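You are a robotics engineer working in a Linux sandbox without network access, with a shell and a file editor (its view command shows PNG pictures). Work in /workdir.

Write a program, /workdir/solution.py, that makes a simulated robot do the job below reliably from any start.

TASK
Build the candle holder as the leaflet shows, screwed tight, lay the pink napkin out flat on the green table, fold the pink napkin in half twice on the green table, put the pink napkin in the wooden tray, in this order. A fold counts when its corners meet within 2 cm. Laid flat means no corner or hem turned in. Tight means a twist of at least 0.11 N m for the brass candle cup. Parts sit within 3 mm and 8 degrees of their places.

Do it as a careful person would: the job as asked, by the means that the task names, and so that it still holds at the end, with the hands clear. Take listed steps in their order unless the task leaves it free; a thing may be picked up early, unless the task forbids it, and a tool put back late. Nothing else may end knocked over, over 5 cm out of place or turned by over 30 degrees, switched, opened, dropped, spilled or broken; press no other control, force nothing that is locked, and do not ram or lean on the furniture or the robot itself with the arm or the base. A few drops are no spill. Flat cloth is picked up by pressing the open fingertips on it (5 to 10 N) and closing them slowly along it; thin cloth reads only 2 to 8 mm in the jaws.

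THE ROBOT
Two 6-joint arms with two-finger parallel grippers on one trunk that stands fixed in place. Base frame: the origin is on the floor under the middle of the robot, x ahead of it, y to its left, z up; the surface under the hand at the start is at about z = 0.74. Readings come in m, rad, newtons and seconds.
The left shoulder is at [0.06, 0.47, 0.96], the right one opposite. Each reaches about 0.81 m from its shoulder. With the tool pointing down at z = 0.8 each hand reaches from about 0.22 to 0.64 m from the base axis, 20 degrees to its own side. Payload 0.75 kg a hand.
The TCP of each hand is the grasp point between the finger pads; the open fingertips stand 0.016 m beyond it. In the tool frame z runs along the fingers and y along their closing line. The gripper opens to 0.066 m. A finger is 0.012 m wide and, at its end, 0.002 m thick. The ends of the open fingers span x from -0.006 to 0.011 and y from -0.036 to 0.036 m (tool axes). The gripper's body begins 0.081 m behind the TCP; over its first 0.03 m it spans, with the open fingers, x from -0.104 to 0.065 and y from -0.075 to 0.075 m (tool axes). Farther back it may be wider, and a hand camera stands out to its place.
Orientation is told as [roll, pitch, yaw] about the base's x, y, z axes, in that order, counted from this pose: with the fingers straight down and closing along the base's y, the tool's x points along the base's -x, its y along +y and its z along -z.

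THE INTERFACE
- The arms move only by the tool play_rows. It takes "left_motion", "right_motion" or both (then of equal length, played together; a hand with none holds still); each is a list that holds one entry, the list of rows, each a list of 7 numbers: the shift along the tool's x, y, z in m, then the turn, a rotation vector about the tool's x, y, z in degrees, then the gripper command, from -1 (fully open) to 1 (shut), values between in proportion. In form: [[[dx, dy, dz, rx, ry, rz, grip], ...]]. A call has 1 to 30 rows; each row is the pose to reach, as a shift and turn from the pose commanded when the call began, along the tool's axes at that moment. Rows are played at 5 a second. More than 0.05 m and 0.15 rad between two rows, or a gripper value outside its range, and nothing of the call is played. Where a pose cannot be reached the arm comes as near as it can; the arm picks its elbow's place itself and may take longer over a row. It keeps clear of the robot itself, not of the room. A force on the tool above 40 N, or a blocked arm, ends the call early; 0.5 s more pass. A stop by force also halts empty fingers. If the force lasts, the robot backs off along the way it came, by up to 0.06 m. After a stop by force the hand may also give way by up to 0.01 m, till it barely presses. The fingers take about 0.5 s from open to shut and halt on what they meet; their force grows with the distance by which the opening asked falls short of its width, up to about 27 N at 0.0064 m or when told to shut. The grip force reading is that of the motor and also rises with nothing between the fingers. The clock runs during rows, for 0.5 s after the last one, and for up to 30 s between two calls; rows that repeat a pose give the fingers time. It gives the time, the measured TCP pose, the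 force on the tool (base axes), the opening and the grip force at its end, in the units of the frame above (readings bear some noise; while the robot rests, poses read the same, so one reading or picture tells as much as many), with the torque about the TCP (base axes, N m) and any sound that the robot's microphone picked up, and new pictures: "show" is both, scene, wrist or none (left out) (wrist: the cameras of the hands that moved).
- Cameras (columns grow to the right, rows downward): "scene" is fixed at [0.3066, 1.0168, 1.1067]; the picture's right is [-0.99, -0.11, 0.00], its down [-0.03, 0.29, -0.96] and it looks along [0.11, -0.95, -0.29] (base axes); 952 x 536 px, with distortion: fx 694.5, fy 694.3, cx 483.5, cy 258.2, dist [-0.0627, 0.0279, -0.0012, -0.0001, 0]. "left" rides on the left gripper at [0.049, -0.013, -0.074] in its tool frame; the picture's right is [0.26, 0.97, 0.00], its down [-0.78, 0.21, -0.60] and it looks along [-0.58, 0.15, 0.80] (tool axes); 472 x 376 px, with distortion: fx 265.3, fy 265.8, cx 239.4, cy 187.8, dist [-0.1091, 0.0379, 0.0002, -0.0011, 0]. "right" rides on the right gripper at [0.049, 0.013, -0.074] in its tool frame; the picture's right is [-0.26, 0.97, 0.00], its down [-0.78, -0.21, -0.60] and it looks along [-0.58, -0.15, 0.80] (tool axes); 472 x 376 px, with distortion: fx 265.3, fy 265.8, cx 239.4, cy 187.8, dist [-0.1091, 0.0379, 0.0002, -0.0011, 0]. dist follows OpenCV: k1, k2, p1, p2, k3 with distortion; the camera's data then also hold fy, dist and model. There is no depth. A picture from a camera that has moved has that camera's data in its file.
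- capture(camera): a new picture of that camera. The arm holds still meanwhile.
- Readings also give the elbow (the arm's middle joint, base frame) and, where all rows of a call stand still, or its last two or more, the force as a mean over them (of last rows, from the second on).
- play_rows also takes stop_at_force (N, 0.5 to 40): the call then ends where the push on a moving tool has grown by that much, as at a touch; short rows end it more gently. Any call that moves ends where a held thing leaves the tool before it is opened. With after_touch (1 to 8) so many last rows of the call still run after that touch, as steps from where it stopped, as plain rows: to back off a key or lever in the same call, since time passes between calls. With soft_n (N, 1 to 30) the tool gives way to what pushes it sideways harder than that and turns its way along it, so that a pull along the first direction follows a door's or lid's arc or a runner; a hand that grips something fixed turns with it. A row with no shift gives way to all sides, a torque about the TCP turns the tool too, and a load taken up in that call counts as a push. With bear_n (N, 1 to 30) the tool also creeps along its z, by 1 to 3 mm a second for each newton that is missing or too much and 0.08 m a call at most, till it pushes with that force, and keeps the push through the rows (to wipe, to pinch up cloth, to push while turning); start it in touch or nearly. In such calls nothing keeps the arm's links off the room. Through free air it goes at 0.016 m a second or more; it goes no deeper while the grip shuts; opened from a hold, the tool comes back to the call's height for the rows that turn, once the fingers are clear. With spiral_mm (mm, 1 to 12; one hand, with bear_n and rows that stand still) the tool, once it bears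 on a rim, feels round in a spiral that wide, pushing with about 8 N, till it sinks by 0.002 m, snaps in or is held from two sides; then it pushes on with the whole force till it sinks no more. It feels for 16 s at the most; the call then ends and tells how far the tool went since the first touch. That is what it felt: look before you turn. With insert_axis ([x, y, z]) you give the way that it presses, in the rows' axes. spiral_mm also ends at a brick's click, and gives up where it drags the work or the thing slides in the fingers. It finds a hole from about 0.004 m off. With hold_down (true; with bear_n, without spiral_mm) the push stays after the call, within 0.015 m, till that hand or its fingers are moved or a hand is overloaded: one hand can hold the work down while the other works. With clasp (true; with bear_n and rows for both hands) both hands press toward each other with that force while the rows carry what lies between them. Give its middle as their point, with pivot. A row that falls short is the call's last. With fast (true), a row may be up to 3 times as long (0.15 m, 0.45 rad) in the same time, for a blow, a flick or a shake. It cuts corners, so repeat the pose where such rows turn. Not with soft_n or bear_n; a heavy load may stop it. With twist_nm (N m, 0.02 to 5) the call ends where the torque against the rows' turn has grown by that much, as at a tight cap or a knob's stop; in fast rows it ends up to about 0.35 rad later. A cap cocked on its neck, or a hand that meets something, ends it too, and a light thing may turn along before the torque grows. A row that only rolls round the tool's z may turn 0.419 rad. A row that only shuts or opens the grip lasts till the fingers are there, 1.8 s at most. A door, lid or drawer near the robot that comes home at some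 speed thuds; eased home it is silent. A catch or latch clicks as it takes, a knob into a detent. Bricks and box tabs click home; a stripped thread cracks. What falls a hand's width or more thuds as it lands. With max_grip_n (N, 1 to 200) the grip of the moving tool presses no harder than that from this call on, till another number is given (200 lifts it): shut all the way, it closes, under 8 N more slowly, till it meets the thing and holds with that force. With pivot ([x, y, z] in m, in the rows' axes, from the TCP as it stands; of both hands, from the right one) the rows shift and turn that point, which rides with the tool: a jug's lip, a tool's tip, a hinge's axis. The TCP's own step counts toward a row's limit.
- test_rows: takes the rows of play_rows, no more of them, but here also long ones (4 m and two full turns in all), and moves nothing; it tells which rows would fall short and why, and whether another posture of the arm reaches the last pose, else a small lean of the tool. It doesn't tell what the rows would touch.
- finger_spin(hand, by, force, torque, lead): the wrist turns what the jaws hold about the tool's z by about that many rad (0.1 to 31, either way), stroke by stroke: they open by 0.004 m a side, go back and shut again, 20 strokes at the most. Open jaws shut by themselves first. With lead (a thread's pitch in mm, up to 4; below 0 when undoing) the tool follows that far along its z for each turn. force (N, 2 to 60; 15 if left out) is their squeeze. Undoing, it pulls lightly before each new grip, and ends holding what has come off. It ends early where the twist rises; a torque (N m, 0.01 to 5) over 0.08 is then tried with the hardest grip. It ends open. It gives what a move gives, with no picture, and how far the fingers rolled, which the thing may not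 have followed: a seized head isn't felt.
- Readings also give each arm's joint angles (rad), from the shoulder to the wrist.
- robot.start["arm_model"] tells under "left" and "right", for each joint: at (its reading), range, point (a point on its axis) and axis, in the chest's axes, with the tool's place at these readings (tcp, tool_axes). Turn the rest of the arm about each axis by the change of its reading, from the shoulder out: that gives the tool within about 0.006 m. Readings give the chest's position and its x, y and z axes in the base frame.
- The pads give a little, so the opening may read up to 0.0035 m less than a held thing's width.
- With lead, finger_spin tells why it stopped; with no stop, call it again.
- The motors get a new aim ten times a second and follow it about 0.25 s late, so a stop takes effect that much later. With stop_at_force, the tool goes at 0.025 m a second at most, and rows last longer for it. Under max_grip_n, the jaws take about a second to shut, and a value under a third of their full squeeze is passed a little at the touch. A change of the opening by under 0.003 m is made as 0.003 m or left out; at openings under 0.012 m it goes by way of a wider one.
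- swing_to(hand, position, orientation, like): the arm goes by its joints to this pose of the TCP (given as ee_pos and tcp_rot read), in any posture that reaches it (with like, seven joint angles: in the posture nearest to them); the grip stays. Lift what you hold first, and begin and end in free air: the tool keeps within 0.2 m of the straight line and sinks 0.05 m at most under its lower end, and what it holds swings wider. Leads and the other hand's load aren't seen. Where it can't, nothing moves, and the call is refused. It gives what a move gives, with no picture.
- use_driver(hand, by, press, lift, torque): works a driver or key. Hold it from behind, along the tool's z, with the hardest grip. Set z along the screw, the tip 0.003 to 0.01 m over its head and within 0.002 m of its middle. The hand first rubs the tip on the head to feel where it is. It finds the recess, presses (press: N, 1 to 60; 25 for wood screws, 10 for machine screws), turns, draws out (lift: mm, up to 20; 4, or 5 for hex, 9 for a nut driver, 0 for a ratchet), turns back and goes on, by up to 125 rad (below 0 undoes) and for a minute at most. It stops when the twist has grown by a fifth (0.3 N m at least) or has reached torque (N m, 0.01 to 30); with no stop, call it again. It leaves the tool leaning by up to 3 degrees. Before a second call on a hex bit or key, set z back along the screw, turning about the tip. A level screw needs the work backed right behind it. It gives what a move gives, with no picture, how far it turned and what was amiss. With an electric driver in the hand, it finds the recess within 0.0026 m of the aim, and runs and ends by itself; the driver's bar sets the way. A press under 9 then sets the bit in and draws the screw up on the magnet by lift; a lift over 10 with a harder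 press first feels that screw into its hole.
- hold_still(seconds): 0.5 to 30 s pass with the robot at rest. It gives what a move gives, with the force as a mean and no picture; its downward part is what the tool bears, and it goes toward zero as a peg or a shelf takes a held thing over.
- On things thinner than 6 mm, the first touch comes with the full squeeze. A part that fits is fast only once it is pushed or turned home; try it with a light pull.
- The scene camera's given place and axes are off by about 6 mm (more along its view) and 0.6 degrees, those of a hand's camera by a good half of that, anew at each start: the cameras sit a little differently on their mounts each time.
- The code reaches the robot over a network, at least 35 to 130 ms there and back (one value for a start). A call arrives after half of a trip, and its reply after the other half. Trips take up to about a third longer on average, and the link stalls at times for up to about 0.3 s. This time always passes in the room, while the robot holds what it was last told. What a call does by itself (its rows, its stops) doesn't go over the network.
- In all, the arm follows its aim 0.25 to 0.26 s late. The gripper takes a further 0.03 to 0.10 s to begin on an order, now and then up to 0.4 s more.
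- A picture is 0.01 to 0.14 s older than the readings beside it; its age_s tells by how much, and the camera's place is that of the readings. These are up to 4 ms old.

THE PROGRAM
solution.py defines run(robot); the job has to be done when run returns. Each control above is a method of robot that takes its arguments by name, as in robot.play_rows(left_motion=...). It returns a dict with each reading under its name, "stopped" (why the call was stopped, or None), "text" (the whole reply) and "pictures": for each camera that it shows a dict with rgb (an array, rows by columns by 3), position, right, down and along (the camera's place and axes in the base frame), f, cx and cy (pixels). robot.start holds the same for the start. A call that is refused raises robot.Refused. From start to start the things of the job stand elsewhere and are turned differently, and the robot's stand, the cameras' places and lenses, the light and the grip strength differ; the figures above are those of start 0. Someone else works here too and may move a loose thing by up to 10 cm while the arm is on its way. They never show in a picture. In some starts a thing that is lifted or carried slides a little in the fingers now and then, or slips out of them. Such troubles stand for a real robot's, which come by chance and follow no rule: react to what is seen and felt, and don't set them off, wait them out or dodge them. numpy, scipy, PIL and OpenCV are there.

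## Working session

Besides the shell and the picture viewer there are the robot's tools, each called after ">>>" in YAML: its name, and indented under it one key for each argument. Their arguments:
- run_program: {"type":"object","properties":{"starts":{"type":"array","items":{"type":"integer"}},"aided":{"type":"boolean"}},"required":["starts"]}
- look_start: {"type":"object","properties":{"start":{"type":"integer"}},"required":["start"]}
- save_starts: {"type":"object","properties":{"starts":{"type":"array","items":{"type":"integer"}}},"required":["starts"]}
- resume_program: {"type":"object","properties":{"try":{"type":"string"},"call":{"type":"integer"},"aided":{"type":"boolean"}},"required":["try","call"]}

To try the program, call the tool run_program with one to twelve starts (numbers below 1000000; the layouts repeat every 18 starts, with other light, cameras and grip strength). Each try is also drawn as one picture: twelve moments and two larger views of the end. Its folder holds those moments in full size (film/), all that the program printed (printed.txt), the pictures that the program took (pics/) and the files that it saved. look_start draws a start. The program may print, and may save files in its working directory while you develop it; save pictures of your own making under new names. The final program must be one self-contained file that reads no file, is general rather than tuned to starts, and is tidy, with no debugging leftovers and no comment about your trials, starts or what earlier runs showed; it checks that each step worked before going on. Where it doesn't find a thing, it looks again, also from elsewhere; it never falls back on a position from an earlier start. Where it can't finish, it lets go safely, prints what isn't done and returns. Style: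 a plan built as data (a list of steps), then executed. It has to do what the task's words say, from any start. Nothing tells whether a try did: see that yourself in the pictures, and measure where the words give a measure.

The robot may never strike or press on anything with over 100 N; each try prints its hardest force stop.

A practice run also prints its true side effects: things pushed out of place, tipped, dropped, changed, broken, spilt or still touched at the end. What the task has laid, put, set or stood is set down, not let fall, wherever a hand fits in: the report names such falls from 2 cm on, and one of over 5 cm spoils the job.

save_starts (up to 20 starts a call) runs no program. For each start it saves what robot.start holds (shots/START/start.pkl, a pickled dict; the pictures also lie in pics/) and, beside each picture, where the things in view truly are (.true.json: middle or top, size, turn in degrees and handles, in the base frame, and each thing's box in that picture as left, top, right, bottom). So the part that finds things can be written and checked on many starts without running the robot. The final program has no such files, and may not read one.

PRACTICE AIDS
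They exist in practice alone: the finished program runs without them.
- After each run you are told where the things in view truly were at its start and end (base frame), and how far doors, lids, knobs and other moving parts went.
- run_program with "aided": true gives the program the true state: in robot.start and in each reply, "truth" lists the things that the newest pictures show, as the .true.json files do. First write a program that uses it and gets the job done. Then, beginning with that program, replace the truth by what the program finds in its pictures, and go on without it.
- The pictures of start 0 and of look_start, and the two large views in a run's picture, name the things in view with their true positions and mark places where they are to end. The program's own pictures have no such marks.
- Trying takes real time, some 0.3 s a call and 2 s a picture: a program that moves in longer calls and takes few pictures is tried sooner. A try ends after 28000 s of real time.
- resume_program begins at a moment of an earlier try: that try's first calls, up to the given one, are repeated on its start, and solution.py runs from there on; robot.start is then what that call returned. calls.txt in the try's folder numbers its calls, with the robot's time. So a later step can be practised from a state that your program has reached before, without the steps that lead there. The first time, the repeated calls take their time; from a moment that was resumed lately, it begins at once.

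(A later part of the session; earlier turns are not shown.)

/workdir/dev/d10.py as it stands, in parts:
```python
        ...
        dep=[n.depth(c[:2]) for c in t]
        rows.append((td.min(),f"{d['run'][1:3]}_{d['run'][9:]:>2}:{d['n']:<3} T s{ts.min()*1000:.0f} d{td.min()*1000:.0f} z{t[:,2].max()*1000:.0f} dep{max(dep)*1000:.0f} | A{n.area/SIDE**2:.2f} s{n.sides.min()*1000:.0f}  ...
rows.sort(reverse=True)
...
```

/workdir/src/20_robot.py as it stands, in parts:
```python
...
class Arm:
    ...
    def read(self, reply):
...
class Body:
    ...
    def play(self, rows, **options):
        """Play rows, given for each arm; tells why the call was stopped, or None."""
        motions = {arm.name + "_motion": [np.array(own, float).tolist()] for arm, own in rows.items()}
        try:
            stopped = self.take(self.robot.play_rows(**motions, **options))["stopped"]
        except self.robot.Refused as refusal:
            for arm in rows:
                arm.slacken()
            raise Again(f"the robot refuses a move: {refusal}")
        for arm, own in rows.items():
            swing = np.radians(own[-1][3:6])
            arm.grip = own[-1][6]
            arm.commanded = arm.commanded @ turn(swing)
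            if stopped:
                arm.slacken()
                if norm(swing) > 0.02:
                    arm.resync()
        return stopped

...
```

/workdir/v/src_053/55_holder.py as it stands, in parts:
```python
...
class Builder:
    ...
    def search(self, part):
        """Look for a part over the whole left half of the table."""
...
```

>>> run_program:
  starts: [4,22,40,58,76,94,112,130,11,29,47,1]
  aided: true

```text
start 4: the program ran to its end; ended at 314 s after 186 calls; force stops 1, the hardest at 40 N; side effects: none; picture: runs/054_start4/film.png
truly, at the start (base frame, m): birch foot middle [0.448, 0.24, 0.769], turned 80.0 degrees; teal leaf collar middle [0.333, 0.472, 0.746], turned 74.0 degrees; red berry ring middle [0.464, 0.46, 0.746], turned 24.0 degrees; brass drip dish middle [0.306, 0.241, 0.745], turned 159.0 degrees; short red candle middle [0.473, 0.379, 0.777], turned -174.0 degrees; brass candle cup middle [0.539, 0.205, 0.755], turned -31.0 degrees; pink napkin middle [0.377, 0.057, 0.755], its own corners [[0.406, 0.096, 0.741], [0.459, 0.038, 0.744], [0.405, -0.079, 0.741], [0.29, 0.142, 0.741]], 33% lying open; green table top [0.555, 0.05, 0.74], turned -90.0 degrees; wooden tray top [0.514, -0.271, 0.745], turned -104.0 degrees; wooden tray middle [0.514, -0.271, 0.754], turned -104.0 degrees; candle holder leaflet middle [0.766, 0.241, 0.873], turned -82.0 degrees
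truly, at the end (base frame, m): birch foot middle [0.451, 0.354, 0.769], turned 76.0 degrees; teal leaf collar middle [0.333, 0.472, 0.746], turned 74.0 degrees; red berry ring middle [0.464, 0.46, 0.746], turned 24.0 degrees; brass drip dish middle [0.311, 0.333, 0.745], turned 152.0 degrees; short red candle middle [0.479, 0.404, 0.777], turned 163.0 degrees; brass candle cup middle [0.544, 0.32, 0.755], turned -33.0 degrees; pink napkin middle [0.315, 0.041, 0.747], its own corners [[0.224, 0.031, 0.747], [0.36, 0.148, 0.741], [0.489, 0.018, 0.741], [0.214, 0.02, 0.75]], 48% lying open; green table top [0.555, 0.05, 0.74], turned -90.0 degrees; wooden tray top [0.514, -0.271, 0.745], turned -104.0 degrees; wooden tray middle [0.514, -0.271, 0.754], turned -104.0 degrees
truly, parts that move: brown mailer left inner wall turns from 90 (shut) to 0 (open) degrees: -0 at the start, -0 to -0 on the way, -0 at the end; light switch rocker turns from -7 (shut) to 7 (open) degrees: 7 at the start, 7 to 7 on the way, 7 at the end; brown mailer left outer wall turns from 90 (shut) to 0 (open) degrees: -0 at the start, -0 to -0 on the way, -0 at the end; brown mailer left front ear turns from 90 (shut) to 0 (open) degrees: -0 at the start, -0 to -0 on the way, -0 at the end; brown mailer left back ear turns from 90 (shut) to 0 (open) degrees: 0 at the start, 0 to 0 on the way, 0 at the end
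fold the napkin in half again: more samples
left: ['late'] rt 1057

start 22: the program ran to its end; ended at 312 s after 182 calls; force stops 1, the hardest at 40 N; side effects: none; picture: runs/054_start22/film.png
truly, at the start (base frame, m): birch foot middle [0.448, 0.241, 0.769], turned 80.0 degrees; teal leaf collar middle [0.333, 0.473, 0.746], turned 74.0 degrees; red berry ring middle [0.464, 0.46, 0.746], turned 24.0 degrees; brass drip dish middle [0.306, 0.242, 0.745], turned 159.0 degrees; short red candle middle [0.473, 0.379, 0.777], turned -174.0 degrees; brass candle cup middle [0.539, 0.205, 0.755], turned -31.0 degrees; pink napkin middle [0.377, 0.057, 0.755], its own corners [[0.406, 0.096, 0.741], [0.459, 0.039, 0.744], [0.405, -0.079, 0.741], [0.29, 0.142, 0.741]], 33% lying open; green table top [0.555, 0.05, 0.74], turned -90.0 degrees; wooden tray top [0.515, -0.271, 0.745], turned -104.0 degrees; wooden tray middle [0.515, -0.271, 0.754], turned -104.0 degrees
truly, at the end (base frame, m): birch foot middle [0.452, 0.353, 0.769], turned 76.0 degrees; teal leaf collar middle [0.333, 0.473, 0.746], turned 74.0 degrees; red berry ring middle [0.464, 0.46, 0.746], turned 24.0 degrees; brass drip dish middle [0.311, 0.332, 0.745], turned 153.0 degrees; short red candle middle [0.479, 0.404, 0.777], turned 167.0 degrees; brass candle cup middle [0.544, 0.321, 0.755], turned -35.0 degrees; pink napkin middle [0.302, 0.056, 0.748], its own corners [[0.276, 0.009, 0.743], [0.311, 0.215, 0.742], [0.255, 0.233, 0.741], [0.316, -0.047, 0.741]], 41% lying open; green table top [0.555, 0.05, 0.74], turned -90.0 degrees; wooden tray top [0.515, -0.285, 0.745], turned -106.0 degrees; wooden tray middle [0.515, -0.285, 0.754], turned -106.0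 degrees
truly, parts that move: brown mailer left inner wall turns from 90 (shut) to 0 (open) degrees: -0 at the start, -0 to -0 on the way, -0 at the end; brown mailer left wall top turns from 90 (shut) to 0 (open) degrees: -0 at the start, -0 to -0 on the way, -0 at the end; brown mailer left outer wall turns from 90 (shut) to 0 (open) degrees: -0 at the start, -0 to -0 on the way, -0 at the end; brown mailer left back ear turns from 90 (shut) to 0 (open) degrees: 0 at the start, 0 to 0 on the way, 0 at the end; brown mailer left front ear turns from 90 (shut) to 0 (open) degrees: -0 at the start, -0 to -0 on the way, -0 at the end; light switch rocker turns from -7 (shut) to 7 (open) degrees: 7 at the start, 7 to 7 on the way, 7 at the end
fold the napkin in half again: more samples
left: ['late'] rt 1031

start 40: the program ran to its end; ended at 312 s after 189 calls; force stops 0; side effects: none; picture: runs/054_start40/film.png
truly, at the start (base frame, m): birch foot middle [0.448, 0.24, 0.769], turned 80.0 degrees; teal leaf collar middle [0.333, 0.472, 0.746], turned 74.0 degrees; red berry ring middle [0.464, 0.46, 0.746], turned 24.0 degrees; brass drip dish middle [0.306, 0.241, 0.745], turned 159.0 degrees; short red candle middle [0.473, 0.379, 0.777], turned -174.0 degrees; brass candle cup middle [0.539, 0.205, 0.755], turned -31.0 degrees; pink napkin middle [0.377, 0.057, 0.755], its own corners [[0.406, 0.096, 0.741], [0.459, 0.038, 0.744], [0.405, -0.079, 0.741], [0.29, 0.142, 0.741]], 33% lying open; green table top [0.555, 0.05, 0.74], turned -90.0 degrees; wooden tray top [0.514, -0.271, 0.745], turned -104.0 degrees; wooden tray middle [0.514, -0.271, 0.754], turned -104.0 degrees
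truly, at the end (base frame, m): birch foot middle [0.451, 0.354, 0.769], turned 79.0 degrees; teal leaf collar middle [0.333, 0.472, 0.746], turned 74.0 degrees; red berry ring middle [0.464, 0.46, 0.746], turned 24.0 degrees; brass drip dish middle [0.311, 0.334, 0.745], turned 154.0 degrees; short red candle middle [0.478, 0.404, 0.777], turned 170.0 degrees; brass candle cup middle [0.626, 0.318, 0.755], turned -35.0 degrees; pink napkin middle [0.405, 0.043, 0.742], its own corners [[0.238, -0.111, 0.742], [0.245, 0.203, 0.741], [0.564, 0.201, 0.741], [0.535, -0.087, 0.741]], 97% lying open; green table top [0.555, 0.05, 0.74], turned -90.0 degrees; wooden tray top [0.514, -0.271, 0.745], turned -104.0 degrees; wooden tray middle [0.514, -0.271, 0.754], turned -104.0 degrees
truly, parts that move: light switch rocker turns from -7 (shut) to 7 (open) degrees: 7 at the start, 7 to 7 on the way, 7 at the end
fold the napkin in half again: the corners of the napkin do not meet
left: ['late'] rt 899

start 58: the program ran to its end; ended at 297 s after 176 calls; force stops 0; side effects: none; picture: runs/054_start58/film.png
truly, at the start (base frame, m): birch foot middle [0.448, 0.24, 0.769], turned 80.0 degrees; teal leaf collar middle [0.333, 0.472, 0.746], turned 74.0 degrees; red berry ring middle [0.464, 0.46, 0.746], turned 24.0 degrees; brass drip dish middle [0.306, 0.241, 0.745], turned 159.0 degrees; short red candle middle [0.473, 0.379, 0.777], turned -174.0 degrees; brass candle cup middle [0.539, 0.205, 0.755], turned -31.0 degrees; pink napkin middle [0.377, 0.057, 0.755], its own corners [[0.406, 0.096, 0.741], [0.459, 0.038, 0.744], [0.405, -0.079, 0.741], [0.29, 0.142, 0.741]], 33% lying open; green table top [0.555, 0.05, 0.74],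 turned -90.0 degrees; wooden tray top [0.514, -0.271, 0.745], turned -104.0 degrees; candle holder leaflet middle [0.766, 0.241, 0.873], turned -82.0 degrees
truly, at the end (base frame, m): birch foot middle [0.452, 0.356, 0.769], turned 73.0 degrees; teal leaf collar middle [0.333, 0.472, 0.746], turned 74.0 degrees; red berry ring middle [0.464, 0.46, 0.746], turned 24.0 degrees; brass drip dish middle [0.31, 0.332, 0.745], turned 151.0 degrees; short red candle middle [0.48, 0.406, 0.777], turned 157.0 degrees; brass candle cup middle [0.543, 0.319, 0.755], turned -36.0 degrees; pink napkin middle [0.536, 0.073, 0.751], its own corners [[0.62, 0.158, 0.741], [0.583, 0.103, 0.763], [0.549, -0.094, 0.741], [0.558, -0.061, 0.741]], 31% lying open; green table top [0.555, 0.05, 0.74], turned -90.0 degrees; wooden tray top [0.514, -0.271, 0.745], turned -104.0 degrees; wooden tray middle [0.514, -0.271, 0.754], turned -104.0 degrees
truly, parts that move: light switch rocker turns from -7 (shut) to 7 (open) degrees: 7 at the start, 7 to 7 on the way, 7 at the end
fold the napkin in half again: more samples
left: ['late'] rt 951

start 76: the program ran to its end; ended at 339 s after 192 calls; force stops 0; side effects: none; picture: runs/054_start76/film.png
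truly, at the start (base frame, m): birch foot middle [0.448, 0.24, 0.769], turned 80.0 degrees; teal leaf collar middle [0.333, 0.472, 0.746], turned 74.0 degrees; red berry ring middle [0.464, 0.46, 0.746], turned 24.0 degrees; brass drip dish middle [0.306, 0.241, 0.745], turned 159.0 degrees; short red candle middle [0.473, 0.379, 0.777], turned -174.0 degrees; brass candle cup middle [0.539, 0.205, 0.755], turned -31.0 degrees; pink napkin middle [0.377, 0.057, 0.755], its own corners [[0.406, 0.096, 0.741], [0.459, 0.038, 0.744], [0.405, -0.079, 0.741], [0.29, 0.142, 0.741]], 33% lying open; green table top [0.555, 0.05, 0.74], turned -90.0 degrees; wooden tray top [0.514, -0.271, 0.745], turned -104.0 degrees
truly, at the end (base frame, m): birch foot middle [0.449, 0.353, 0.769], turned 76.0 degrees; teal leaf collar middle [0.333, 0.472, 0.746], turned 74.0 degrees; red berry ring middle [0.464, 0.46, 0.746], turned 24.0 degrees; brass drip dish middle [0.372, 0.316, 0.745], turned 162.0 degrees; short red candle middle [0.479, 0.403, 0.777], turned 165.0 degrees; brass candle cup middle [0.543, 0.32, 0.755], turned -34.0 degrees; pink napkin middle [0.341, 0.07, 0.748], its own corners [[0.254, 0.222, 0.741], [0.448, 0.044, 0.757], [0.245, -0.114, 0.741], [0.268, 0.208, 0.748]], 52% lying open; green table top [0.555, 0.05, 0.74], turned -90.0 degrees; wooden tray top [0.514, -0.271, 0.745], turned -104.0 degrees; wooden tray middle [0.514, -0.271, 0.754], turned -104.0 degrees
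truly, parts that move: light switch rocker turns from -7 (shut) to 7 (open) degrees: 7 at the start, 7 to 7 on the way, 7 at the end
fold the napkin in half again: more samples
left: ['late'] rt 1064

start 94: the program ran to its end; ended at 339 s after 199 calls; force stops 0; side effects: none; picture: runs/054_start94/film.png
truly, at the start (base frame, m): birch foot middle [0.448, 0.241, 0.769], turned 80.0 degrees; teal leaf collar middle [0.333, 0.473, 0.746], turned 74.0 degrees; red berry ring middle [0.464, 0.46, 0.746], turned 24.0 degrees; brass drip dish middle [0.306, 0.242, 0.745], turned 159.0 degrees; short red candle middle [0.473, 0.379, 0.777], turned -174.0 degrees; brass candle cup middle [0.539, 0.205, 0.755], turned -31.0 degrees; pink napkin middle [0.377, 0.057, 0.755], its own corners [[0.406, 0.096, 0.741], [0.459, 0.039, 0.744], [0.405, -0.079, 0.741], [0.29, 0.142, 0.741]], 33% lying open; green table top [0.555, 0.05, 0.74], turned -90.0 degrees; wooden tray top [0.515, -0.271, 0.745], turned -104.0 degrees; wooden tray middle [0.515, -0.271, 0.754], turned -104.0 degrees; candle holder leaflet middle [0.766, 0.241, 0.873], turned -82.0 degrees
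truly, at the end (base frame, m): birch foot middle [0.451, 0.352, 0.769], turned 73.0 degrees; teal leaf collar middle [0.333, 0.473, 0.746], turned 74.0 degrees; red berry ring middle [0.464, 0.46, 0.746], turned 24.0 degrees; brass drip dish middle [0.311, 0.331, 0.745], turned 152.0 degrees; short red candle middle [0.478, 0.402, 0.777], turned 157.0 degrees; brass candle cup middle [0.544, 0.32, 0.755], turned -67.0 degrees; pink napkin middle [0.352, 0.085, 0.748], its own corners [[0.335, 0.21, 0.751], [0.354, 0.225, 0.747], [0.534, 0.008, 0.749], [0.249, -0.08, 0.743]], 53% lying open; green table top [0.555, 0.05, 0.74], turned -90.0 degrees; wooden tray top [0.513, -0.281, 0.745], turned -104.0 degrees; wooden tray middle [0.513, -0.281, 0.754], turned -104.0 degrees
fold the napkin in half again: the fingers have not got the crease
fold the napkin in half again: the corners of the napkin do not meet
left: ['late'] rt 993

start 112: the program ran to its end; ended at 330 s after 203 calls; force stops 1, the hardest at 40 N; side effects: none; picture: runs/054_start112/film.png
truly, at the start (base frame, m): birch foot middle [0.448, 0.24, 0.769], turned 80.0 degrees; teal leaf collar middle [0.333, 0.472, 0.746], turned 74.0 degrees; red berry ring middle [0.464, 0.46, 0.746], turned 24.0 degrees; brass drip dish middle [0.306, 0.241, 0.745], turned 159.0 degrees; short red candle middle [0.473, 0.379, 0.777], turned -174.0 degrees; brass candle cup middle [0.539, 0.205, 0.755], turned -31.0 degrees; pink napkin middle [0.377, 0.057, 0.755], its own corners [[0.406, 0.096, 0.741], [0.459, 0.038, 0.744], [0.405, -0.079, 0.741], [0.29, 0.142, 0.741]], 33% lying open; green table top [0.555, 0.05, 0.74], turned -90.0 degrees; wooden tray top [0.514, -0.271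, 0.745], turned -104.0 degrees; wooden tray middle [0.514, -0.271, 0.754], turned -104.0 degrees
truly, at the end (base frame, m): birch foot middle [0.45, 0.354, 0.769], turned 79.0 degrees; teal leaf collar middle [0.333, 0.472, 0.746], turned 74.0 degrees; red berry ring middle [0.464, 0.46, 0.746], turned 24.0 degrees; brass drip dish middle [0.311, 0.333, 0.745], turned 151.0 degrees; short red candle middle [0.48, 0.402, 0.777], turned 169.0 degrees; brass candle cup middle [0.542, 0.319, 0.755], turned -56.0 degrees; pink napkin middle [0.403, 0.056, 0.747], its own corners [[0.207, 0.033, 0.743], [0.436, 0.118, 0.741], [0.614, 0.052, 0.742], [0.429, -0.042, 0.741]], 61% lying open; green table top [0.555, 0.05, 0.74], turned -90.0 degrees; wooden tray top [0.514, -0.271, 0.745], turned -104.0 degrees; wooden tray middle [0.514, -0.271, 0.754], turned -104.0 degrees
truly, parts that move: brown mailer left front ear turns from 90 (shut) to 0 (open) degrees: -0 at the start, -0 to -0 on the way, -0 at the end; brown mailer left back ear turns from 90 (shut) to 0 (open) degrees: 0 at the start, 0 to 0 on the way, 0 at the end; brown mailer left inner wall turns from 90 (shut) to 0 (open) degrees: -0 at the start, -0 to -0 on the way, -0 at the end; brown mailer left wall top turns from 90 (shut) to 0 (open) degrees: -0 at the start, -0 to -0 on the way, -0 at the end; brown mailer left outer wall turns from 90 (shut) to 0 (open) degrees: -0 at the start, -0 to -0 on the way, -0 at the end; light switch rocker turns from -7 (shut) to 7 (open) degrees: 7 at the start, 7 to 7 on the way, 7 at the end
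fold the napkin in half again: more samples
lay the napkin out flat: the fingers have not got the napkin
left: ['late'] rt 967

start 130: the program ran to its end; ended at 318 s after 185 calls; force stops 1, the hardest at 40 N; side effects: none; picture: runs/054_start130/film.png
truly, at the start (base frame, m): birch foot middle [0.448, 0.24, 0.769], turned 80.0 degrees; teal leaf collar middle [0.333, 0.472, 0.746], turned 74.0 degrees; red berry ring middle [0.464, 0.46, 0.746], turned 24.0 degrees; brass drip dish middle [0.306, 0.241, 0.745], turned 159.0 degrees; short red candle middle [0.473, 0.379, 0.777], turned -174.0 degrees; brass candle cup middle [0.539, 0.205, 0.755], turned -31.0 degrees; pink napkin middle [0.377, 0.057, 0.755], its own corners [[0.406, 0.096, 0.741], [0.459, 0.038, 0.744], [0.405, -0.079, 0.741], [0.29, 0.142, 0.741]], 33% lying open; green table top [0.555, 0.05, 0.74], turned -90.0 degrees; wooden tray top [0.514, -0.271, 0.745], turned -104.0 degrees; wooden tray middle [0.514, -0.271, 0.754], turned -104.0 degrees; candle holder leaflet middle [0.766, 0.241, 0.873], turned -82.0 degrees
truly, at the end (base frame, m): birch foot middle [0.449, 0.353, 0.769], turned 76.0 degrees; teal leaf collar middle [0.333, 0.472, 0.746], turned 74.0 degrees; red berry ring middle [0.464, 0.46, 0.746], turned 24.0 degrees; brass drip dish middle [0.312, 0.332, 0.745], turned 152.0 degrees; short red candle middle [0.478, 0.402, 0.777], turned 173.0 degrees; brass candle cup middle [0.543, 0.319, 0.755], turned -36.0 degrees; pink napkin middle [0.396, 0.076, 0.741], its own corners [[0.233, 0.226, 0.746], [0.544, 0.23, 0.751], [0.558, -0.084, 0.741], [0.235, -0.09, 0.741]], 99% lying open; green table top [0.555, 0.05, 0.74], turned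 -90.0 degrees; wooden tray top [0.514, -0.276, 0.745], turned -105.0 degrees; wooden tray middle [0.514, -0.276, 0.754], turned -105.0 degrees
truly, parts that move: brown mailer left inner wall turns from 90 (shut) to 0 (open) degrees: -0 at the start, -0 to -0 on the way, -0 at the end; brown mailer left outer wall turns from 90 (shut) to 0 (open) degrees: -0 at the start, -0 to -0 on the way, -0 at the end; brown mailer left front ear turns from 90 (shut) to 0 (open) degrees: -0 at the start, -0 to -0 on the way, -0 at the end; brown mailer left back ear turns from 90 (shut) to 0 (open) degrees: 0 at the start, 0 to 0 on the way, 0 at the end; light switch rocker turns from -7 (shut) to 7 (open) degrees: 7 at the start, 7 to 7 on the way, 7 at the end
fold the napkin in half again: more samples
left: ['late'] rt 888

start 11: the program ran to its end; ended at 234 s after 136 calls; force stops 0; side effects: none; picture: runs/054_start11/film.png
truly, at the start (base frame, m): birch foot middle [0.439, 0.361, 0.769], turned 174.0 degrees; teal leaf collar middle [0.303, 0.368, 0.746], turned 88.0 degrees; red berry ring middle [0.379, 0.206, 0.746], turned 72.0 degrees; brass drip dish middle [0.559, 0.246, 0.745], turned 171.0 degrees; short red candle middle [0.303, 0.463, 0.777], turned 33.0 degrees; brass candle cup middle [0.573, 0.148, 0.755], turned 120.0 degrees; pink napkin middle [0.395, 0.024, 0.756], its own corners [[0.436, 0.031, 0.741], [0.473, -0.026, 0.748], [0.392, -0.087, 0.741], [0.309, 0.135, 0.741]], 31% lying open; green table top [0.555, 0.0, 0.74], turned -90.0 degrees; wooden tray top [0.422, -0.355, 0.745], turned -86.0 degrees; wooden tray middle [0.422, -0.355, 0.754], turned -86.0 degrees
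truly, at the end (base frame, m): birch foot middle [0.45, 0.372, 0.769], turned 168.0 degrees; teal leaf collar middle [0.303, 0.368, 0.746], turned 88.0 degrees; red berry ring middle [0.38, 0.34, 0.746], turned 59.0 degrees; brass drip dish middle [0.632, 0.337, 0.745], turned 109.0 degrees; short red candle middle [0.303, 0.463, 0.777], turned 33.0 degrees; brass candle cup middle [0.575, 0.326, 0.755], turned 124.0 degrees; pink napkin middle [0.466, 0.035, 0.744], its own corners [[0.569, 0.038, 0.741], [0.575, 0.028, 0.745], [0.577, 0.018, 0.741], [0.572, 0.024, 0.741]], 27% lying open; green table top [0.555, 0.0, 0.74], turned -90.0 degrees; wooden tray top [0.422, -0.355, 0.745], turned -86.0 degrees; wooden tray middle [0.422, -0.355, 0.754], turned -86.0 degrees; candle holder leaflet middle [0.769, 0.187, 0.873], turned -85.0 degrees
truly, parts that move: brown mailer left inner wall turns from 90 (shut) to 0 (open) degrees: -0 at the start, -0 to -0 on the way, -0 at the end; brown mailer left outer wall turns from 90 (shut) to 0 (open) degrees: -0 at the start, -0 to -0 on the way, -0 at the end; brown mailer left front ear turns from 90 (shut) to 0 (open) degrees: -0 at the start, -0 to -0 on the way, -0 at the end; light switch rocker turns from -7 (shut) to 7 (open) degrees: 7 at the start, 7 to 7 on the way, 7 at the end
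left: ['late'] rt 566

start 29: the program ran to its end; ended at 365 s after 198 calls; force stops 0; side effects: none; picture: runs/054_start29/film.png
truly, at the start (base frame, m): birch foot middle [0.439, 0.361, 0.769], turned 174.0 degrees; teal leaf collar middle [0.303, 0.368, 0.746], turned 88.0 degrees; red berry ring middle [0.379, 0.206, 0.746], turned 72.0 degrees; brass drip dish middle [0.559, 0.246, 0.745], turned 171.0 degrees; short red candle middle [0.303, 0.463, 0.777], turned 33.0 degrees; brass candle cup middle [0.573, 0.148, 0.755], turned 120.0 degrees; pink napkin middle [0.395, 0.024, 0.756], its own corners [[0.436, 0.031, 0.741], [0.473, -0.026, 0.748], [0.392, -0.087, 0.741], [0.309, 0.135, 0.741]], 31% lying open; green table top [0.555, 0.0, 0.74], turned -90.0 degrees; wooden tray top [0.422, -0.355, 0.745], turned -86.0 degrees; wooden tray middle [0.422, -0.355, 0.754], turned -86.0 degrees
truly, at the end (base frame, m): birch foot middle [0.451, 0.373, 0.769], turned 168.0 degrees; teal leaf collar middle [0.303, 0.368, 0.746], turned 88.0 degrees; red berry ring middle [0.382, 0.337, 0.746], turned 80.0 degrees; brass drip dish middle [0.559, 0.36, 0.745], turned 174.0 degrees; short red candle middle [0.303, 0.463, 0.777], turned 33.0 degrees; brass candle cup middle [0.552, 0.317, 0.755], turned 125.0 degrees; pink napkin middle [0.416, -0.009, 0.741], its own corners [[0.58, 0.154, 0.741], [0.577, -0.169, 0.741], [0.256, -0.171, 0.741], [0.255, 0.153, 0.742]], 100% lying open; green table top [0.555, 0.0, 0.74], turned -90.0 degrees; wooden tray top [0.422, -0.355, 0.745], turned -86.0 degrees; wooden tray middle [0.422, -0.355, 0.754], turned -86.0 degrees; twine roll middle [0.385, -0.6, 0.759], turned -90.0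 degrees
lay the napkin out flat: the fingers have not got the napkin
lay the napkin out flat: the fingers have not got the napkin
lay the napkin out flat: the fingers have not got the napkin
left: ['late'] rt 937

start 47: the program ran to its end; ended at 292 s after 167 calls; force stops 0; side effects: none; picture: runs/054_start47/film.png
truly, at the start (base frame, m): birch foot middle [0.439, 0.361, 0.769], turned 174.0 degrees; teal leaf collar middle [0.303, 0.368, 0.746], turned 88.0 degrees; red berry ring middle [0.379, 0.206, 0.746], turned 72.0 degrees; brass drip dish middle [0.559, 0.246, 0.745], turned 171.0 degrees; short red candle middle [0.303, 0.463, 0.777], turned 33.0 degrees; brass candle cup middle [0.573, 0.148, 0.755], turned 120.0 degrees; pink napkin middle [0.395, 0.024, 0.756], its own corners [[0.436, 0.031, 0.741], [0.473, -0.026, 0.748], [0.392, -0.087, 0.741], [0.309, 0.135, 0.741]], 31% lying open; green table top [0.555, 0.0, 0.74], turned -90.0 degrees; wooden tray top [0.422, -0.355, 0.745], turned -86.0 degrees; wooden tray middle [0.422, -0.355, 0.754], turned -86.0 degrees; candle holder leaflet middle [0.766, 0.185, 0.873], turned -84.0 degrees
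truly, at the end (base frame, m): birch foot middle [0.451, 0.373, 0.769], turned 164.0 degrees; teal leaf collar middle [0.303, 0.368, 0.746], turned 88.0 degrees; red berry ring middle [0.382, 0.341, 0.746], turned 72.0 degrees; brass drip dish middle [0.554, 0.363, 0.745], turned -174.0 degrees; short red candle middle [0.303, 0.463, 0.777], turned 33.0 degrees; brass candle cup middle [0.573, 0.327, 0.756], turned 141.0 degrees; pink napkin middle [0.471, 0.029, 0.743], its own corners [[0.575, 0.021, 0.741], [0.583, 0.017, 0.742], [0.582, 0.013, 0.741], [0.573, 0.016, 0.741]], 27% lying open; green table top [0.555, 0.0, 0.74], turned -90.0 degrees; wooden tray top [0.422, -0.355, 0.745], turned -86.0 degrees; wooden tray middle [0.422, -0.355, 0.754], turned -86.0 degrees; candle holder leaflet middle [0.766, 0.185, 0.873], turned -84.0 degrees
truly, parts that move: brown mailer left inner wall turns from 90 (shut) to 0 (open) degrees: -0 at the start, -0 to -0 on the way, -0 at the end; brown mailer left outer wall turns from 90 (shut) to 0 (open) degrees: -0 at the start, -0 to -0 on the way, -0 at the end; brown mailer left front ear turns from 90 (shut) to 0 (open) degrees: -0 at the start, -0 to -0 on the way, -0 at the end; light switch rocker turns from -7 (shut) to 7 (open) degrees: 7 at the start, 7 to 7 on the way, 7 at the end
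left: ['late'] rt 738

start 1: the program ran to its end; ended at 330 s after 199 calls; force stops 0; side effects: none; picture: runs/054_start1/film.png
truly, at the start (base frame, m): birch foot middle [0.542, 0.143, 0.769], turned 163.0 degrees; teal leaf collar middle [0.351, 0.387, 0.746], turned -91.0 degrees; red berry ring middle [0.491, 0.278, 0.746], turned 121.0 degrees; brass drip dish middle [0.634, 0.396, 0.745], turned -95.0 degrees; short red candle middle [0.413, 0.245, 0.777], turned -22.0 degrees; brass candle cup middle [0.474, 0.417, 0.755], turned -81.0 degrees; pink napkin middle [0.471, -0.018, 0.754], its own corners [[0.505, 0.012, 0.741], [0.566, -0.045, 0.741], [0.505, -0.158, 0.741], [0.351, 0.044, 0.741]], 36% lying open; green table top [0.605, 0.0, 0.74], turned -90.0 degrees; wooden tray top [0.477, -0.329, 0.745], turned -88.0 degrees; wooden tray middle [0.477, -0.329, 0.754], turned -88.0 degrees
truly, at the end (base frame, m): birch foot middle [0.536, 0.362, 0.769], turned 172.0 degrees; teal leaf collar middle [0.35, 0.389, 0.746], turned -92.0 degrees; red berry ring middle [0.462, 0.378, 0.746], turned -151.0 degrees; brass drip dish middle [0.634, 0.396, 0.745], turned -95.0 degrees; short red candle middle [0.41, 0.381, 0.751], turned 178.0 degrees; brass candle cup middle [0.474, 0.417, 0.755], turned -81.0 degrees; pink napkin middle [0.364, 0.001, 0.746], its own corners [[0.394, -0.138, 0.742], [0.431, -0.123, 0.74], [0.414, 0.101, 0.741], [0.44, 0.095, 0.741]], 43% lying open; green table top [0.605, 0.0, 0.74], turned -90.0 degrees; wooden tray top [0.477, -0.329, 0.745], turned -88.0 degrees; wooden tray middle [0.477, -0.329, 0.754], turned -88.0 degrees
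truly, parts that move: brown mailer left inner wall turns from 90 (shut) to 0 (open) degrees: -0 at the start, -0 to -0 on the way, -0 at the end; brown mailer left front ear turns from 90 (shut) to 0 (open) degrees: -0 at the start, -0 to -0 on the way, -0 at the end; brown mailer left outer wall turns from 90 (shut) to 0 (open) degrees: -0 at the start, -0 to -0 on the way, -0 at the end
fold the napkin in half again: the fingers have not got both layers
fold the napkin in half again: the napkin does not lie folded in half
left: ['late'] rt 945
```

```bash
cd /workdir; for s in 4 22 40 58 76 94 112 130 11 29 47 1; do echo == $s; awk '/W STEP/{p=/again/} p' runs/054_start$s/dev.txt | grep -E '^W (slid|pinch|held|stagger|line)' | sed 's/array//g; s/np.float64//g' | cut -c1-170; done; python3 dev/f2.py 054 | cut -c1-200
```

```text
== 4
W line left [ 0.0003 -0.0015]
W line right [ 0.0054 -0.0013]
W pinch [0.0139] [0.0039] [0.0022]
W slid None [([-0., -1., -2.]), ([ 9., -2.,  1.])] [([ 4., -3.,  2.]), ([ 9., 13., -5.])] 0.0123 0.0022 5
W pinch [0.0125] [0.0035] [0.0028]
W held 0.0028 0.0022 [[450, 205, 10], [525, -53, 2], [526, -55, 1], [455, 206, 1]]
W stagger [8. 4.] wider -0.0004
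== 22
W line left [-0.0019 -0.0009]
W line right [ 0.0023 -0.0011]
W pinch [0.014] [0.0034] [0.0022]
W slid None [([-2., -2., -3.]), ([11., -4.,  1.])] [([ 7., -7.,  4.]), ([ 9., 12., -6.])] 0.0126 0.0022 8
W pinch [0.0126] [0.0034] [0.0028]
W held 0.0028 0.0022 [[436, 210, 9], [494, -67, 2], [492, -66, 1], [439, 211, 1]]
W stagger [ 4. 10.] wider 0.0014
== 40
W line left [-0.0029 -0.001 ]
W line right [ 0.0043 -0.0013]
W pinch [0.0126] [0.003] [0.003]
W slid None [([-1., -1., -2.]), ([10., -6., -2.])] [([10., -9.,  2.]), ([ 7., 12.,  0.])] 0.0136 0.003 7
W pinch [0.0136] [0.0023] [0.0023]
W held 0.0023 0.003 [[433, 216, 8], [501, -61, 2], [497, -62, 1], [429, 225, 1]]
W stagger [24. 11.] wider -0.0019
== 58
W line left [ 0.0004 -0.002 ]
W line right [ 0.0024 -0.0016]
W pinch [0.0149] [0.0022] [0.0016]
W slid None [([ 1., -2.,  3.]), ([ 2., -3., -3.])] [([11., -9., -5.]), ([ 6.,  9., -3.])] 0.0149 0.0016 13
W pinch [0.0149] [0.0031] [0.0031]
W held 0.0031 0.0016 [[463, 193, 6], [504, -58, 3], [503, -64, 1], [459, 206, 1]]
W stagger [15.  5.] wider 0.0024
== 76
W line left [-0.0006 -0.0022]
W line right [ 0.0013 -0.0013]
W pinch [0.0127] [0.0037] [0.0037]
W slid None [([ 2., -2., -1.]), ([ 2., -2., -2.])] [([ 11., -11.,  -6.]), ([ 8., 14., -3.])] 0.012 0.0037 22
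W pinch [0.0123] [0.0022] [0.0018]
W held 0.0018 0.0037 [[433, 203, 10], [481, -76, 2], [479, -75, 1], [436, 206, 1]]
W stagger [4. 8.] wider 0.0019
== 94
W line left [-0.0014 -0.0029]
W line right [ 0.0047 -0.0026]
W pinch [0.014] [0.0] [0.0]
W line left [-0.0005 -0.0058]
W line right [0.0025 0.0022]
W pinch [0.0126] [0.0018] [0.0014]
W slid None [([ 1., -3.,  4.]), ([ 3., -3., -3.])] [([ 12., -11.,  -4.]), ([ 3.,  4., -3.])] 0.015 0.0014 17
W pinch [0.015] [0.0024] [0.0024]
W held 0.0024 0.0014 [[457, 187, 2], [495, -54, 3], [496, -59, 1], [459, 189, 1]]
W stagger [24. 29.] wider -0.0
== 112
W line left [-0.0008 -0.0012]
W line right [ 0.0023 -0.0016]
W pinch [0.0127] [0.0038] [0.0038]
W slid None [([ 2., -2.,  3.]), ([ 2., -3., -1.])] [([ 13., -12.,  -4.]), ([ 5., 10.,  0.])] 0.014 0.0038 13
W pinch [0.014] [0.003] [0.0024]
W held 0.0024 0.0038 [[459, 221, 7], [501, -57, 2], [501, -58, 1], [460, 219, 1]]
W stagger [ 4. 11.] wider 0.0019
== 130
W line left [-0.0018 -0.0013]
W line right [ 0.0033 -0.0015]
W pinch [0.0132] [0.0039] [0.0039]
W slid None [([-1., -3., -3.]), ([13., -4.,  2.])] [([ 9., -8.,  4.]), ([ 7., 13., -5.])] 0.0141 0.0039 7
W pinch [0.0141] [0.0033] [0.0027]
W held 0.0027 0.0039 [[438, 216, 11], [492, -62, 2], [490, -62, 1], [442, 217, 1]]
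W stagger [ 6. 13.] wider -0.0045
== 11
W line left [-0.0017 -0.0023]
W line right [ 0.005  -0.0069]
W pinch [0.0137] [0.0027] [0.0027]
W slid None [([-1., -3., -4.]), ([12., -5.,  2.])] [([ 4., -3.,  7.]), ([ 5.,  4., -3.])] 0.0148 0.003 8
W pinch [0.0122] [0.003] [0.003]
W held 0.003 0.0019 [[446, 214, 2], [501, -60, 4], [499, -63, 1], [445, 214, 1]]
W stagger [ 5. 12.] wider -0.0036
== 29
== 47
W line left [-0.0006 -0.0021]
W line right [ 0.0014 -0.0023]
W pinch [0.014] [0.0035] [0.0021]
W slid None [([ 1., -5.,  0.]), ([13., -6., -1.])] [([  8., -10.,   6.]), ([ 7., 13., -6.])] 0.0123 0.0021 7
W pinch [0.0143] [0.0035] [0.0035]
W held 0.0035 0.0021 [[432, 219, 1], [495, -45, 2], [496, -47, 1], [434, 215, 1]]
W stagger [5. 7.] wider -0.0011
== 1
W line left [0.0008 0.0012]
W line right [0.01   0.0009]
W pinch [0.0144] [0.0027] [0.0027]
W slid None [([ 4., -5.,  9.]), ([ 2., -2., -2.])] [([ 13., -11.,  -5.]), ([ 5., 12., -4.])] 0.0129 0.0027 16
W pinch [0.0129] [0.0111] [0.0102]
W held 0.0102 0.0027 [[495, -60, 4], [477, -45, 1], [423, 211, 1], [432, 198, 9]]
054_start11 [0.003] arm [160 159 160 159] hangz [28 46 29 24] along [  9   0 -11   2] across [-3  2  4 -3] z [1 5 1 1]
054_start112 [0.0024] arm [166 165 160 152] hangz [ 4 15  8  1] along [  6   1 -10   4] across [-1  2  5 -5] z [1 3 1 1]
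054_start130 [0.0027] arm [166 164 155 153] hangz [21 24 12 11] along [ 0  2 -4  3] across [ 2  3 -1 -4] z [2 5 1 2]
054_start22 [0.0028] arm [163 164 156 156] hangz [21 24 14 11] along [-1  2 -6  4] across [ 2  2 -1 -4] z [2 3 1 1]
054_start4 [0.0028] arm [168 165 155 155] hangz [21 35 11 10] along [ 3 -6 -2  5] across [  7  13  -9 -11] z [1 1 1 1]
054_start40 [0.0023] arm [163 166 156 155] hangz [12  1 12  1] along [  7  25   0 -32] across [ 51 -72  49 -28] z [ 2 30  1  1]
054_start47 [0.0035] arm [164 166 158 152] hangz [7 1 1 3] along [ 3  5 -5 -3] across [ 4  1  0 -5] z [2 1 1 1]
054_start58 [0.0031] arm [164 169 156 152] hangz [22  5 19  3] along [ -4   9 -14   9] across [ 9 -2  0 -7] z [7 2 1 1]
054_start76 [0.0018] arm [165 166 154 154] hangz [14  4  7  2] along [ 1  4 -8  2] across [ 3 -3  3 -3] z [4 4 1 3]
054_start94 [0.0024] arm [152 149 144 139] hangz [ 1 19 19  1] along [ 39 -16 -21  -1] across [-57  44  32 -20] z [ 1  1  1 14]
```

```bash
cd /workdir; for s in 22 76 1; do echo == $s; awk '/W STEP/{p=/again/} p' runs/054_start$s/dev.txt | grep -v capture | sed -n '1,22p' | sed 's/array//g; s/np.float64//g; s/play_rows//; s/t=[0-9.]* rt=[0-9]*//; s/Tz[-0-9.]*//g' | cut -c1-230 | sed -n '2p;5,21p'; done
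```

```text
== 22
W fold (([0.3807, 0.063 ]), -1.3781355137266464) (([0.4375, 0.02  ]), -1.0) 0.131 [[-0.1, 0.1, 0.1, 0.1, 0.1, 0.1, 0.1, 0.1], [0.3, 0.1, 0.1, 0.1, 0.1, 0.1, 0.1, 0.1]] [0.7, 0.25]
W line left [-0.0019 -0.0009]
W line right [ 0.0023 -0.0011]
  [80]    l:3 [0.5083, 0.076, 0.7746] F[-5.7, 4.7, 1.9]  w0.0504 r:3 [0.3781, 0.0531, 0.7649] F[0.2, 2.4, 3.9]  w0.0501 
  [81]    l:4 [0.5051, 0.079, 0.7604] F[-0.2, -0.5, 9.9]  w0.0498 r:4 [0.3781, 0.0507, 0.7587] F[-4.6, -7.7, 10.7]  w0.0501 
W e [([-0.2,  0.4,  3.6]), ([0.6, 0.2, 1.3])]
  [84]   {'max_grip_n': 12} r:9 [0.3782, 0.0513, 0.7587] F[-5.6, -7.2, 11.4]  w0.014 
  [85]    r:4 [0.3784, 0.052, 0.7589] F[6.7, 13.8, -5.0]  w0.0132 
  [86]   {'max_grip_n': 4} r:3 [0.3788, 0.0521, 0.7608] F[7.1, 15.4, -0.8]  w0.0034 
  [87]   {'max_grip_n': 200} r:2 [0.379, 0.0524, 0.7607] F[7.2, 15.5, 0.0]  w0.0022 
W pinch [0.014] [0.0034] [0.0022]
  [88]   {'max_grip_n': 200} l:12 [0.4472, 0.065, 0.7614] F[6.9, -7.3, 4.3]  w0.0126 r:12 [0.3116, 0.0345, 0.7672] F[8.8, 11.9, -5.7]  w0.0022 
W slid None [([-2., -2., -3.]), ([11., -4.,  1.])] [([ 7., -7.,  4.]), ([ 9., 12., -6.])] 0.0126 0.0022 8
  [89]    r:1 [0.3123, 0.037, 0.7723] F[-5.6, -12.7, 1.7]  w0.0022 
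  [91]    l:4 [0.4489, 0.0637, 0.7672] F[1.5, -1.2, -3.4]  w0.0151 
  [92]   {'max_grip_n': 4} l:3 [0.4502, 0.0623, 0.7676] F[10.1, -9.1, 0.6]  w0.0034 
  [93]   {'max_grip_n': 200} l:2 [0.4501, 0.0625, 0.7677] F[3.4, -3.8, -0.5]  w0.0028 
W pinch [0.0126] [0.0034] [0.0028]
== 76
W fold (([0.3834, 0.0639]), -1.3734007628483786) (([0.4375, 0.02  ]), -1.0) 0.129 [[-0.1, 0.1, 0.1, 0.1, 0.1, 0.1, 0.1, 0.1], [0.3, 0.1, 0.1, 0.1, 0.1, 0.1, 0.1, 0.1]] [0.7, 0.25]
W line left [-0.0006 -0.0022]
W line right [ 0.0013 -0.0013]
  [82]    l:2 [0.5084, 0.0788, 0.7725] F[-13.2, 11.9, 2.7]  w0.05 r:2 [0.3817, 0.0547, 0.7703] F[1.4, 1.8, 3.4]  w0.05 
  [83]    l:4 [0.5071, 0.0785, 0.7603] F[-4.7, 4.5, 8.7]  w0.05 r:4 [0.3816, 0.0516, 0.7586] F[3.3, 9.3, 11.4]  w0.05 
W e [([0.2, 0.2, 3.6]), ([1.4, 0.2, 1.9])]
  [86]   {'max_grip_n': 12} r:9 [0.3824, 0.0528, 0.7586] F[6.5, 11.9, 0.3]  w0.0127 stopped in row 9 (right hand): the held thing left the tool; the commanded pose is now the measured one
  [87]    r:4 [0.3792, 0.0492, 0.7599] F[3.8, 6.1, -5.5]  w0.0125 
  [88]   {'max_grip_n': 4} r:3 [0.3799, 0.0505, 0.7631] F[8.9, 16.9, -5.5]  w0.0037 
  [89]   {'max_grip_n': 200} r:2 [0.3799, 0.0505, 0.7633] F[9.1, 17.1, -5.3]  w0.0037 
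W pinch [0.0127] [0.0037] [0.0037]
  [90]   {'max_grip_n': 200} l:12 [0.4534, 0.064, 0.7632] F[11.1, -11.3, -5.5]  w0.012 r:12 [0.3047, 0.0365, 0.7642] F[7.8, 13.5, -3.0]  w0.0037 
W slid None [([ 2., -2., -1.]), ([ 2., -2., -2.])] [([ 11., -11.,  -6.]), ([ 8., 14., -3.])] 0.012 0.0037 22
  [91]    r:1 [0.3045, 0.036, 0.7642] F[-4.8, -7.7, 1.1]  w0.0037 
  [93]    l:4 [0.4568, 0.0603, 0.7772] F[4.1, -3.8, -5.2]  w0.0147 
  [94]   {'max_grip_n': 4} l:3 [0.4588, 0.0584, 0.7812] F[13.7, -12.1, -0.3]  w0.0022 
  [95]   {'max_grip_n': 200} l:2 [0.4575, 0.0587, 0.7813] F[4.9, -4.3, -0.2]  w0.0018 
W pinch [0.0123] [0.0022] [0.0018]
== 1
W fold (([0.3768, 0.0629]), -1.383590433297942) (([0.45 , 0.036]), -0.9) 0.139 [[-0.1, 0.1, 0.1, 0.1, 0.1, 0.1, 0.1, 0.1], [-0.6, -0.4, -0.4, -0.4, -0.4, -0.4, -0.4, -0.4]] [0.7, 0.55]
W line left [0.0008 0.0012]
W line right [0.01   0.0009]
  [117]    l:2 [0.5048, 0.0928, 0.762] F[-1.6, 1.0, 2.3]  w0.0501 r:2 [0.3672, 0.0698, 0.7621] F[-5.1, -12.1, 3.7]  w0.0498 
  [118]    l:4 [0.5062, 0.0939, 0.7576] F[4.5, -6.1, 15.9]  w0.0501 r:4 [0.3677, 0.0722, 0.7597] F[0.1, 1.2, 14.4]  w0.0501 
W e [([-1. , -1.1, -2.4]), ([-3.7,  4.3,  0.7])]
  [119]    r:2 [0.3667, 0.0657, 0.7599] F[5.7, 13.8, -2.8]  w0.0501 
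  [120]    r:4 [0.3652, 0.0623, 0.7597] F[4.2, 9.4, 9.7]  w0.0501 
W e [([-0.9, -1.1, -2.5]), ([-0.1, -4.9, -1.9])]
  [121]    r:1 [0.3645, 0.0651, 0.7656] F[-1.1, -4.5, -1.9]  w0.0501 
  [122]    r:4 [0.3622, 0.068, 0.7596] F[2.9, 7.2, 10.2]  w0.0498 
W e [([-0.8, -1. , -2.5]), ([ 1.5,  1.3, -2.9])]
  [125]   {'max_grip_n': 12} r:9 [0.3618, 0.0686, 0.7596] F[2.1, 3.1, 9.2]  w0.0144 
  [126]    r:4 [0.3617, 0.0685, 0.7603] F[0.3, 1.0, 0.8]  w0.0132 stopped in row 3 (right hand): the held thing left the tool; the commanded pose is now the measured one
  [127]   {'max_grip_n': 4} r:3 [0.3615, 0.0683, 0.7604] F[-3.1, -8.9, 1.8]  w0.0027 
  [128]   {'max_grip_n': 200} r:2 [0.3615, 0.0684, 0.7605] F[-3.0, -9.6, 1.3]  w0.0027 
W pinch [0.0144] [0.0027] [0.0027]
  [129]   {'max_grip_n': 200} l:12 [0.4535, 0.0791, 0.7644] F[13.0, -11.4, -5.2]  w0.0129 r:12 [0.295, 0.051, 0.7598] F[5.2, 12.1, -3.8]  w0.0027 
```

```bash
cd /workdir; python3 - <<'E'
import cv2,numpy as np,glob,re
rows=[]
for s in (4,11,40):
    L=open(f'runs/054_start{s}/dev.txt').read().split('\n')
    i=next(k for k,l in enumerate(L) if l.startswith('W slid') and 'None' in l)
    ns=[int(re.search(r'\[(\d+)\]',l).group(1)) for l in L[i-14:i+34] if 'capture left' in l]
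    nr=[int(re.search(r'\[(\d+)\]',l).group(1)) for l in L[i-14:i+34] if 'capture right' in l]
    print(s,ns,nr)
    fs=[f'{ns[1]:03d}_left',f'{ns[-1]:03d}_left',f'{nr[-1]:03d}_right']
    ims=[cv2.imread(f'runs/054_start{s}/pics/{f}.png') for f in fs]
    for im,f in zip(ims,fs): cv2.putText(im,f'{s} {f}',(5,20),0,0.6,(255,255,255),2)
    rows.append(np.hstack(ims))
cv2.imwrite('v/a.png',np.vstack(rows))
E
for s in 4 11 58; do awk '/W STEP/{p=/again/} p' runs/054_start$s/dev.txt | grep -E '^W (fold|carried)|^LOOK' | sed 's/array//g' | cut -c1-220; done
```

```text
4 [84, 92, 96, 108, 111] [81, 85, 109, 112]
W fold (([0.3929, 0.0554]), -1.350751975936827) (([0.45, 0.02]), -1.0) 0.133 [[-0.1, -0.0, -0.0, -0.0, -0.0, -0.0, -0.0, 0.1], [0.3, 0.2, 0.2, 0.2, 0.2, 0.2, 0.2, 0.2]] [0.7, 0.4]
W carried [0.0028, 0.0021] [[582, -53, 11], [618, -79, 35], [611, -70, 21], [591, -59, 10]]
W carried [0.0028, 0.0021] [[559, -10, 1], [576, 4, 1], [575, -6, 1], [561, -18, 1]]
LOOK 109 rt 479 area 0.268 [166. 147. 170. 152.] [223. 226.] [178. 166.] [ 1. 17.  5.  2.] True 0.28 0.76 [[559, -10, 1], [576, 5, 1], [575, -6, 1], [561, -17, 1]]
W fold (([0.3777, 0.0659]), -1.4326527431841438) (([0.45 , 0.036]), -0.9) 0.143 [[-0.1, -0.0, -0.0, -0.0, -0.0, -0.0, 0.1, 0.1], [0.3, 0.1, 0.1, 0.1, 0.1, 0.1, 0.1, 0.1]] [0.7, 0.25]
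W carried [0.003, 0.0019] [[604, 13, 29], [630, -27, 46], [623, -22, 28], [601, 10, 24]]
W carried [0.003, 0.0019] [[570, 38, 1], [576, 28, 5], [578, 17, 1], [573, 24, 1]]
LOOK 136 rt 566 area 0.269 [164. 155. 153. 155.] [222. 222.] [171. 165.] [ 4.  6. 14.  6.] True 0.27 0.762 [[569, 38, 1], [575, 28, 5], [577, 18, 1], [572, 24, 1]]
W fold (([0.3912, 0.0665]), -1.3683764597805919) (([0.45, 0.02]), -1.0) 0.13 [[-0.0, -0.0, -0.0, -0.0, -0.0, -0.0, 0.1, 0.1], [0.3, 0.2, 0.2, 0.2, 0.2, 0.2, 0.2, 0.2]] [0.7, 0.4]
W carried [0.003, 0.0016] [[583, -51, 19], [605, -73, 22], [592, -69, 5], [588, -54, 3]]
W carried [0.003, 0.0016] [[546, -20, 1], [559, -23, 7], [555, -40, 2], [553, -43, 1]]
LOOK 97 rt 387 area 0.269 [153. 144. 157. 171.] [217. 225.] [168. 177.] [ 8.  5. 11.  1.] True 0.27 0.763 [[546, -20, 1], [559, -23, 7], [556, -40, 2], [553, -43, 1]][ WARN:0@0.031] global loadsave.cpp:275 findDecoder imread_('runs/054_start4/pics/112_right.png'): can't open/read file: check file path/integrity
Traceback (most recent call last):
  File "<stdin>", line 12, in <module>
ValueError: all the input arrays must have same number of dimensions, but the array at index 0 has 3 dimension(s) and the array at index 2 has 1 dimension(s)
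```

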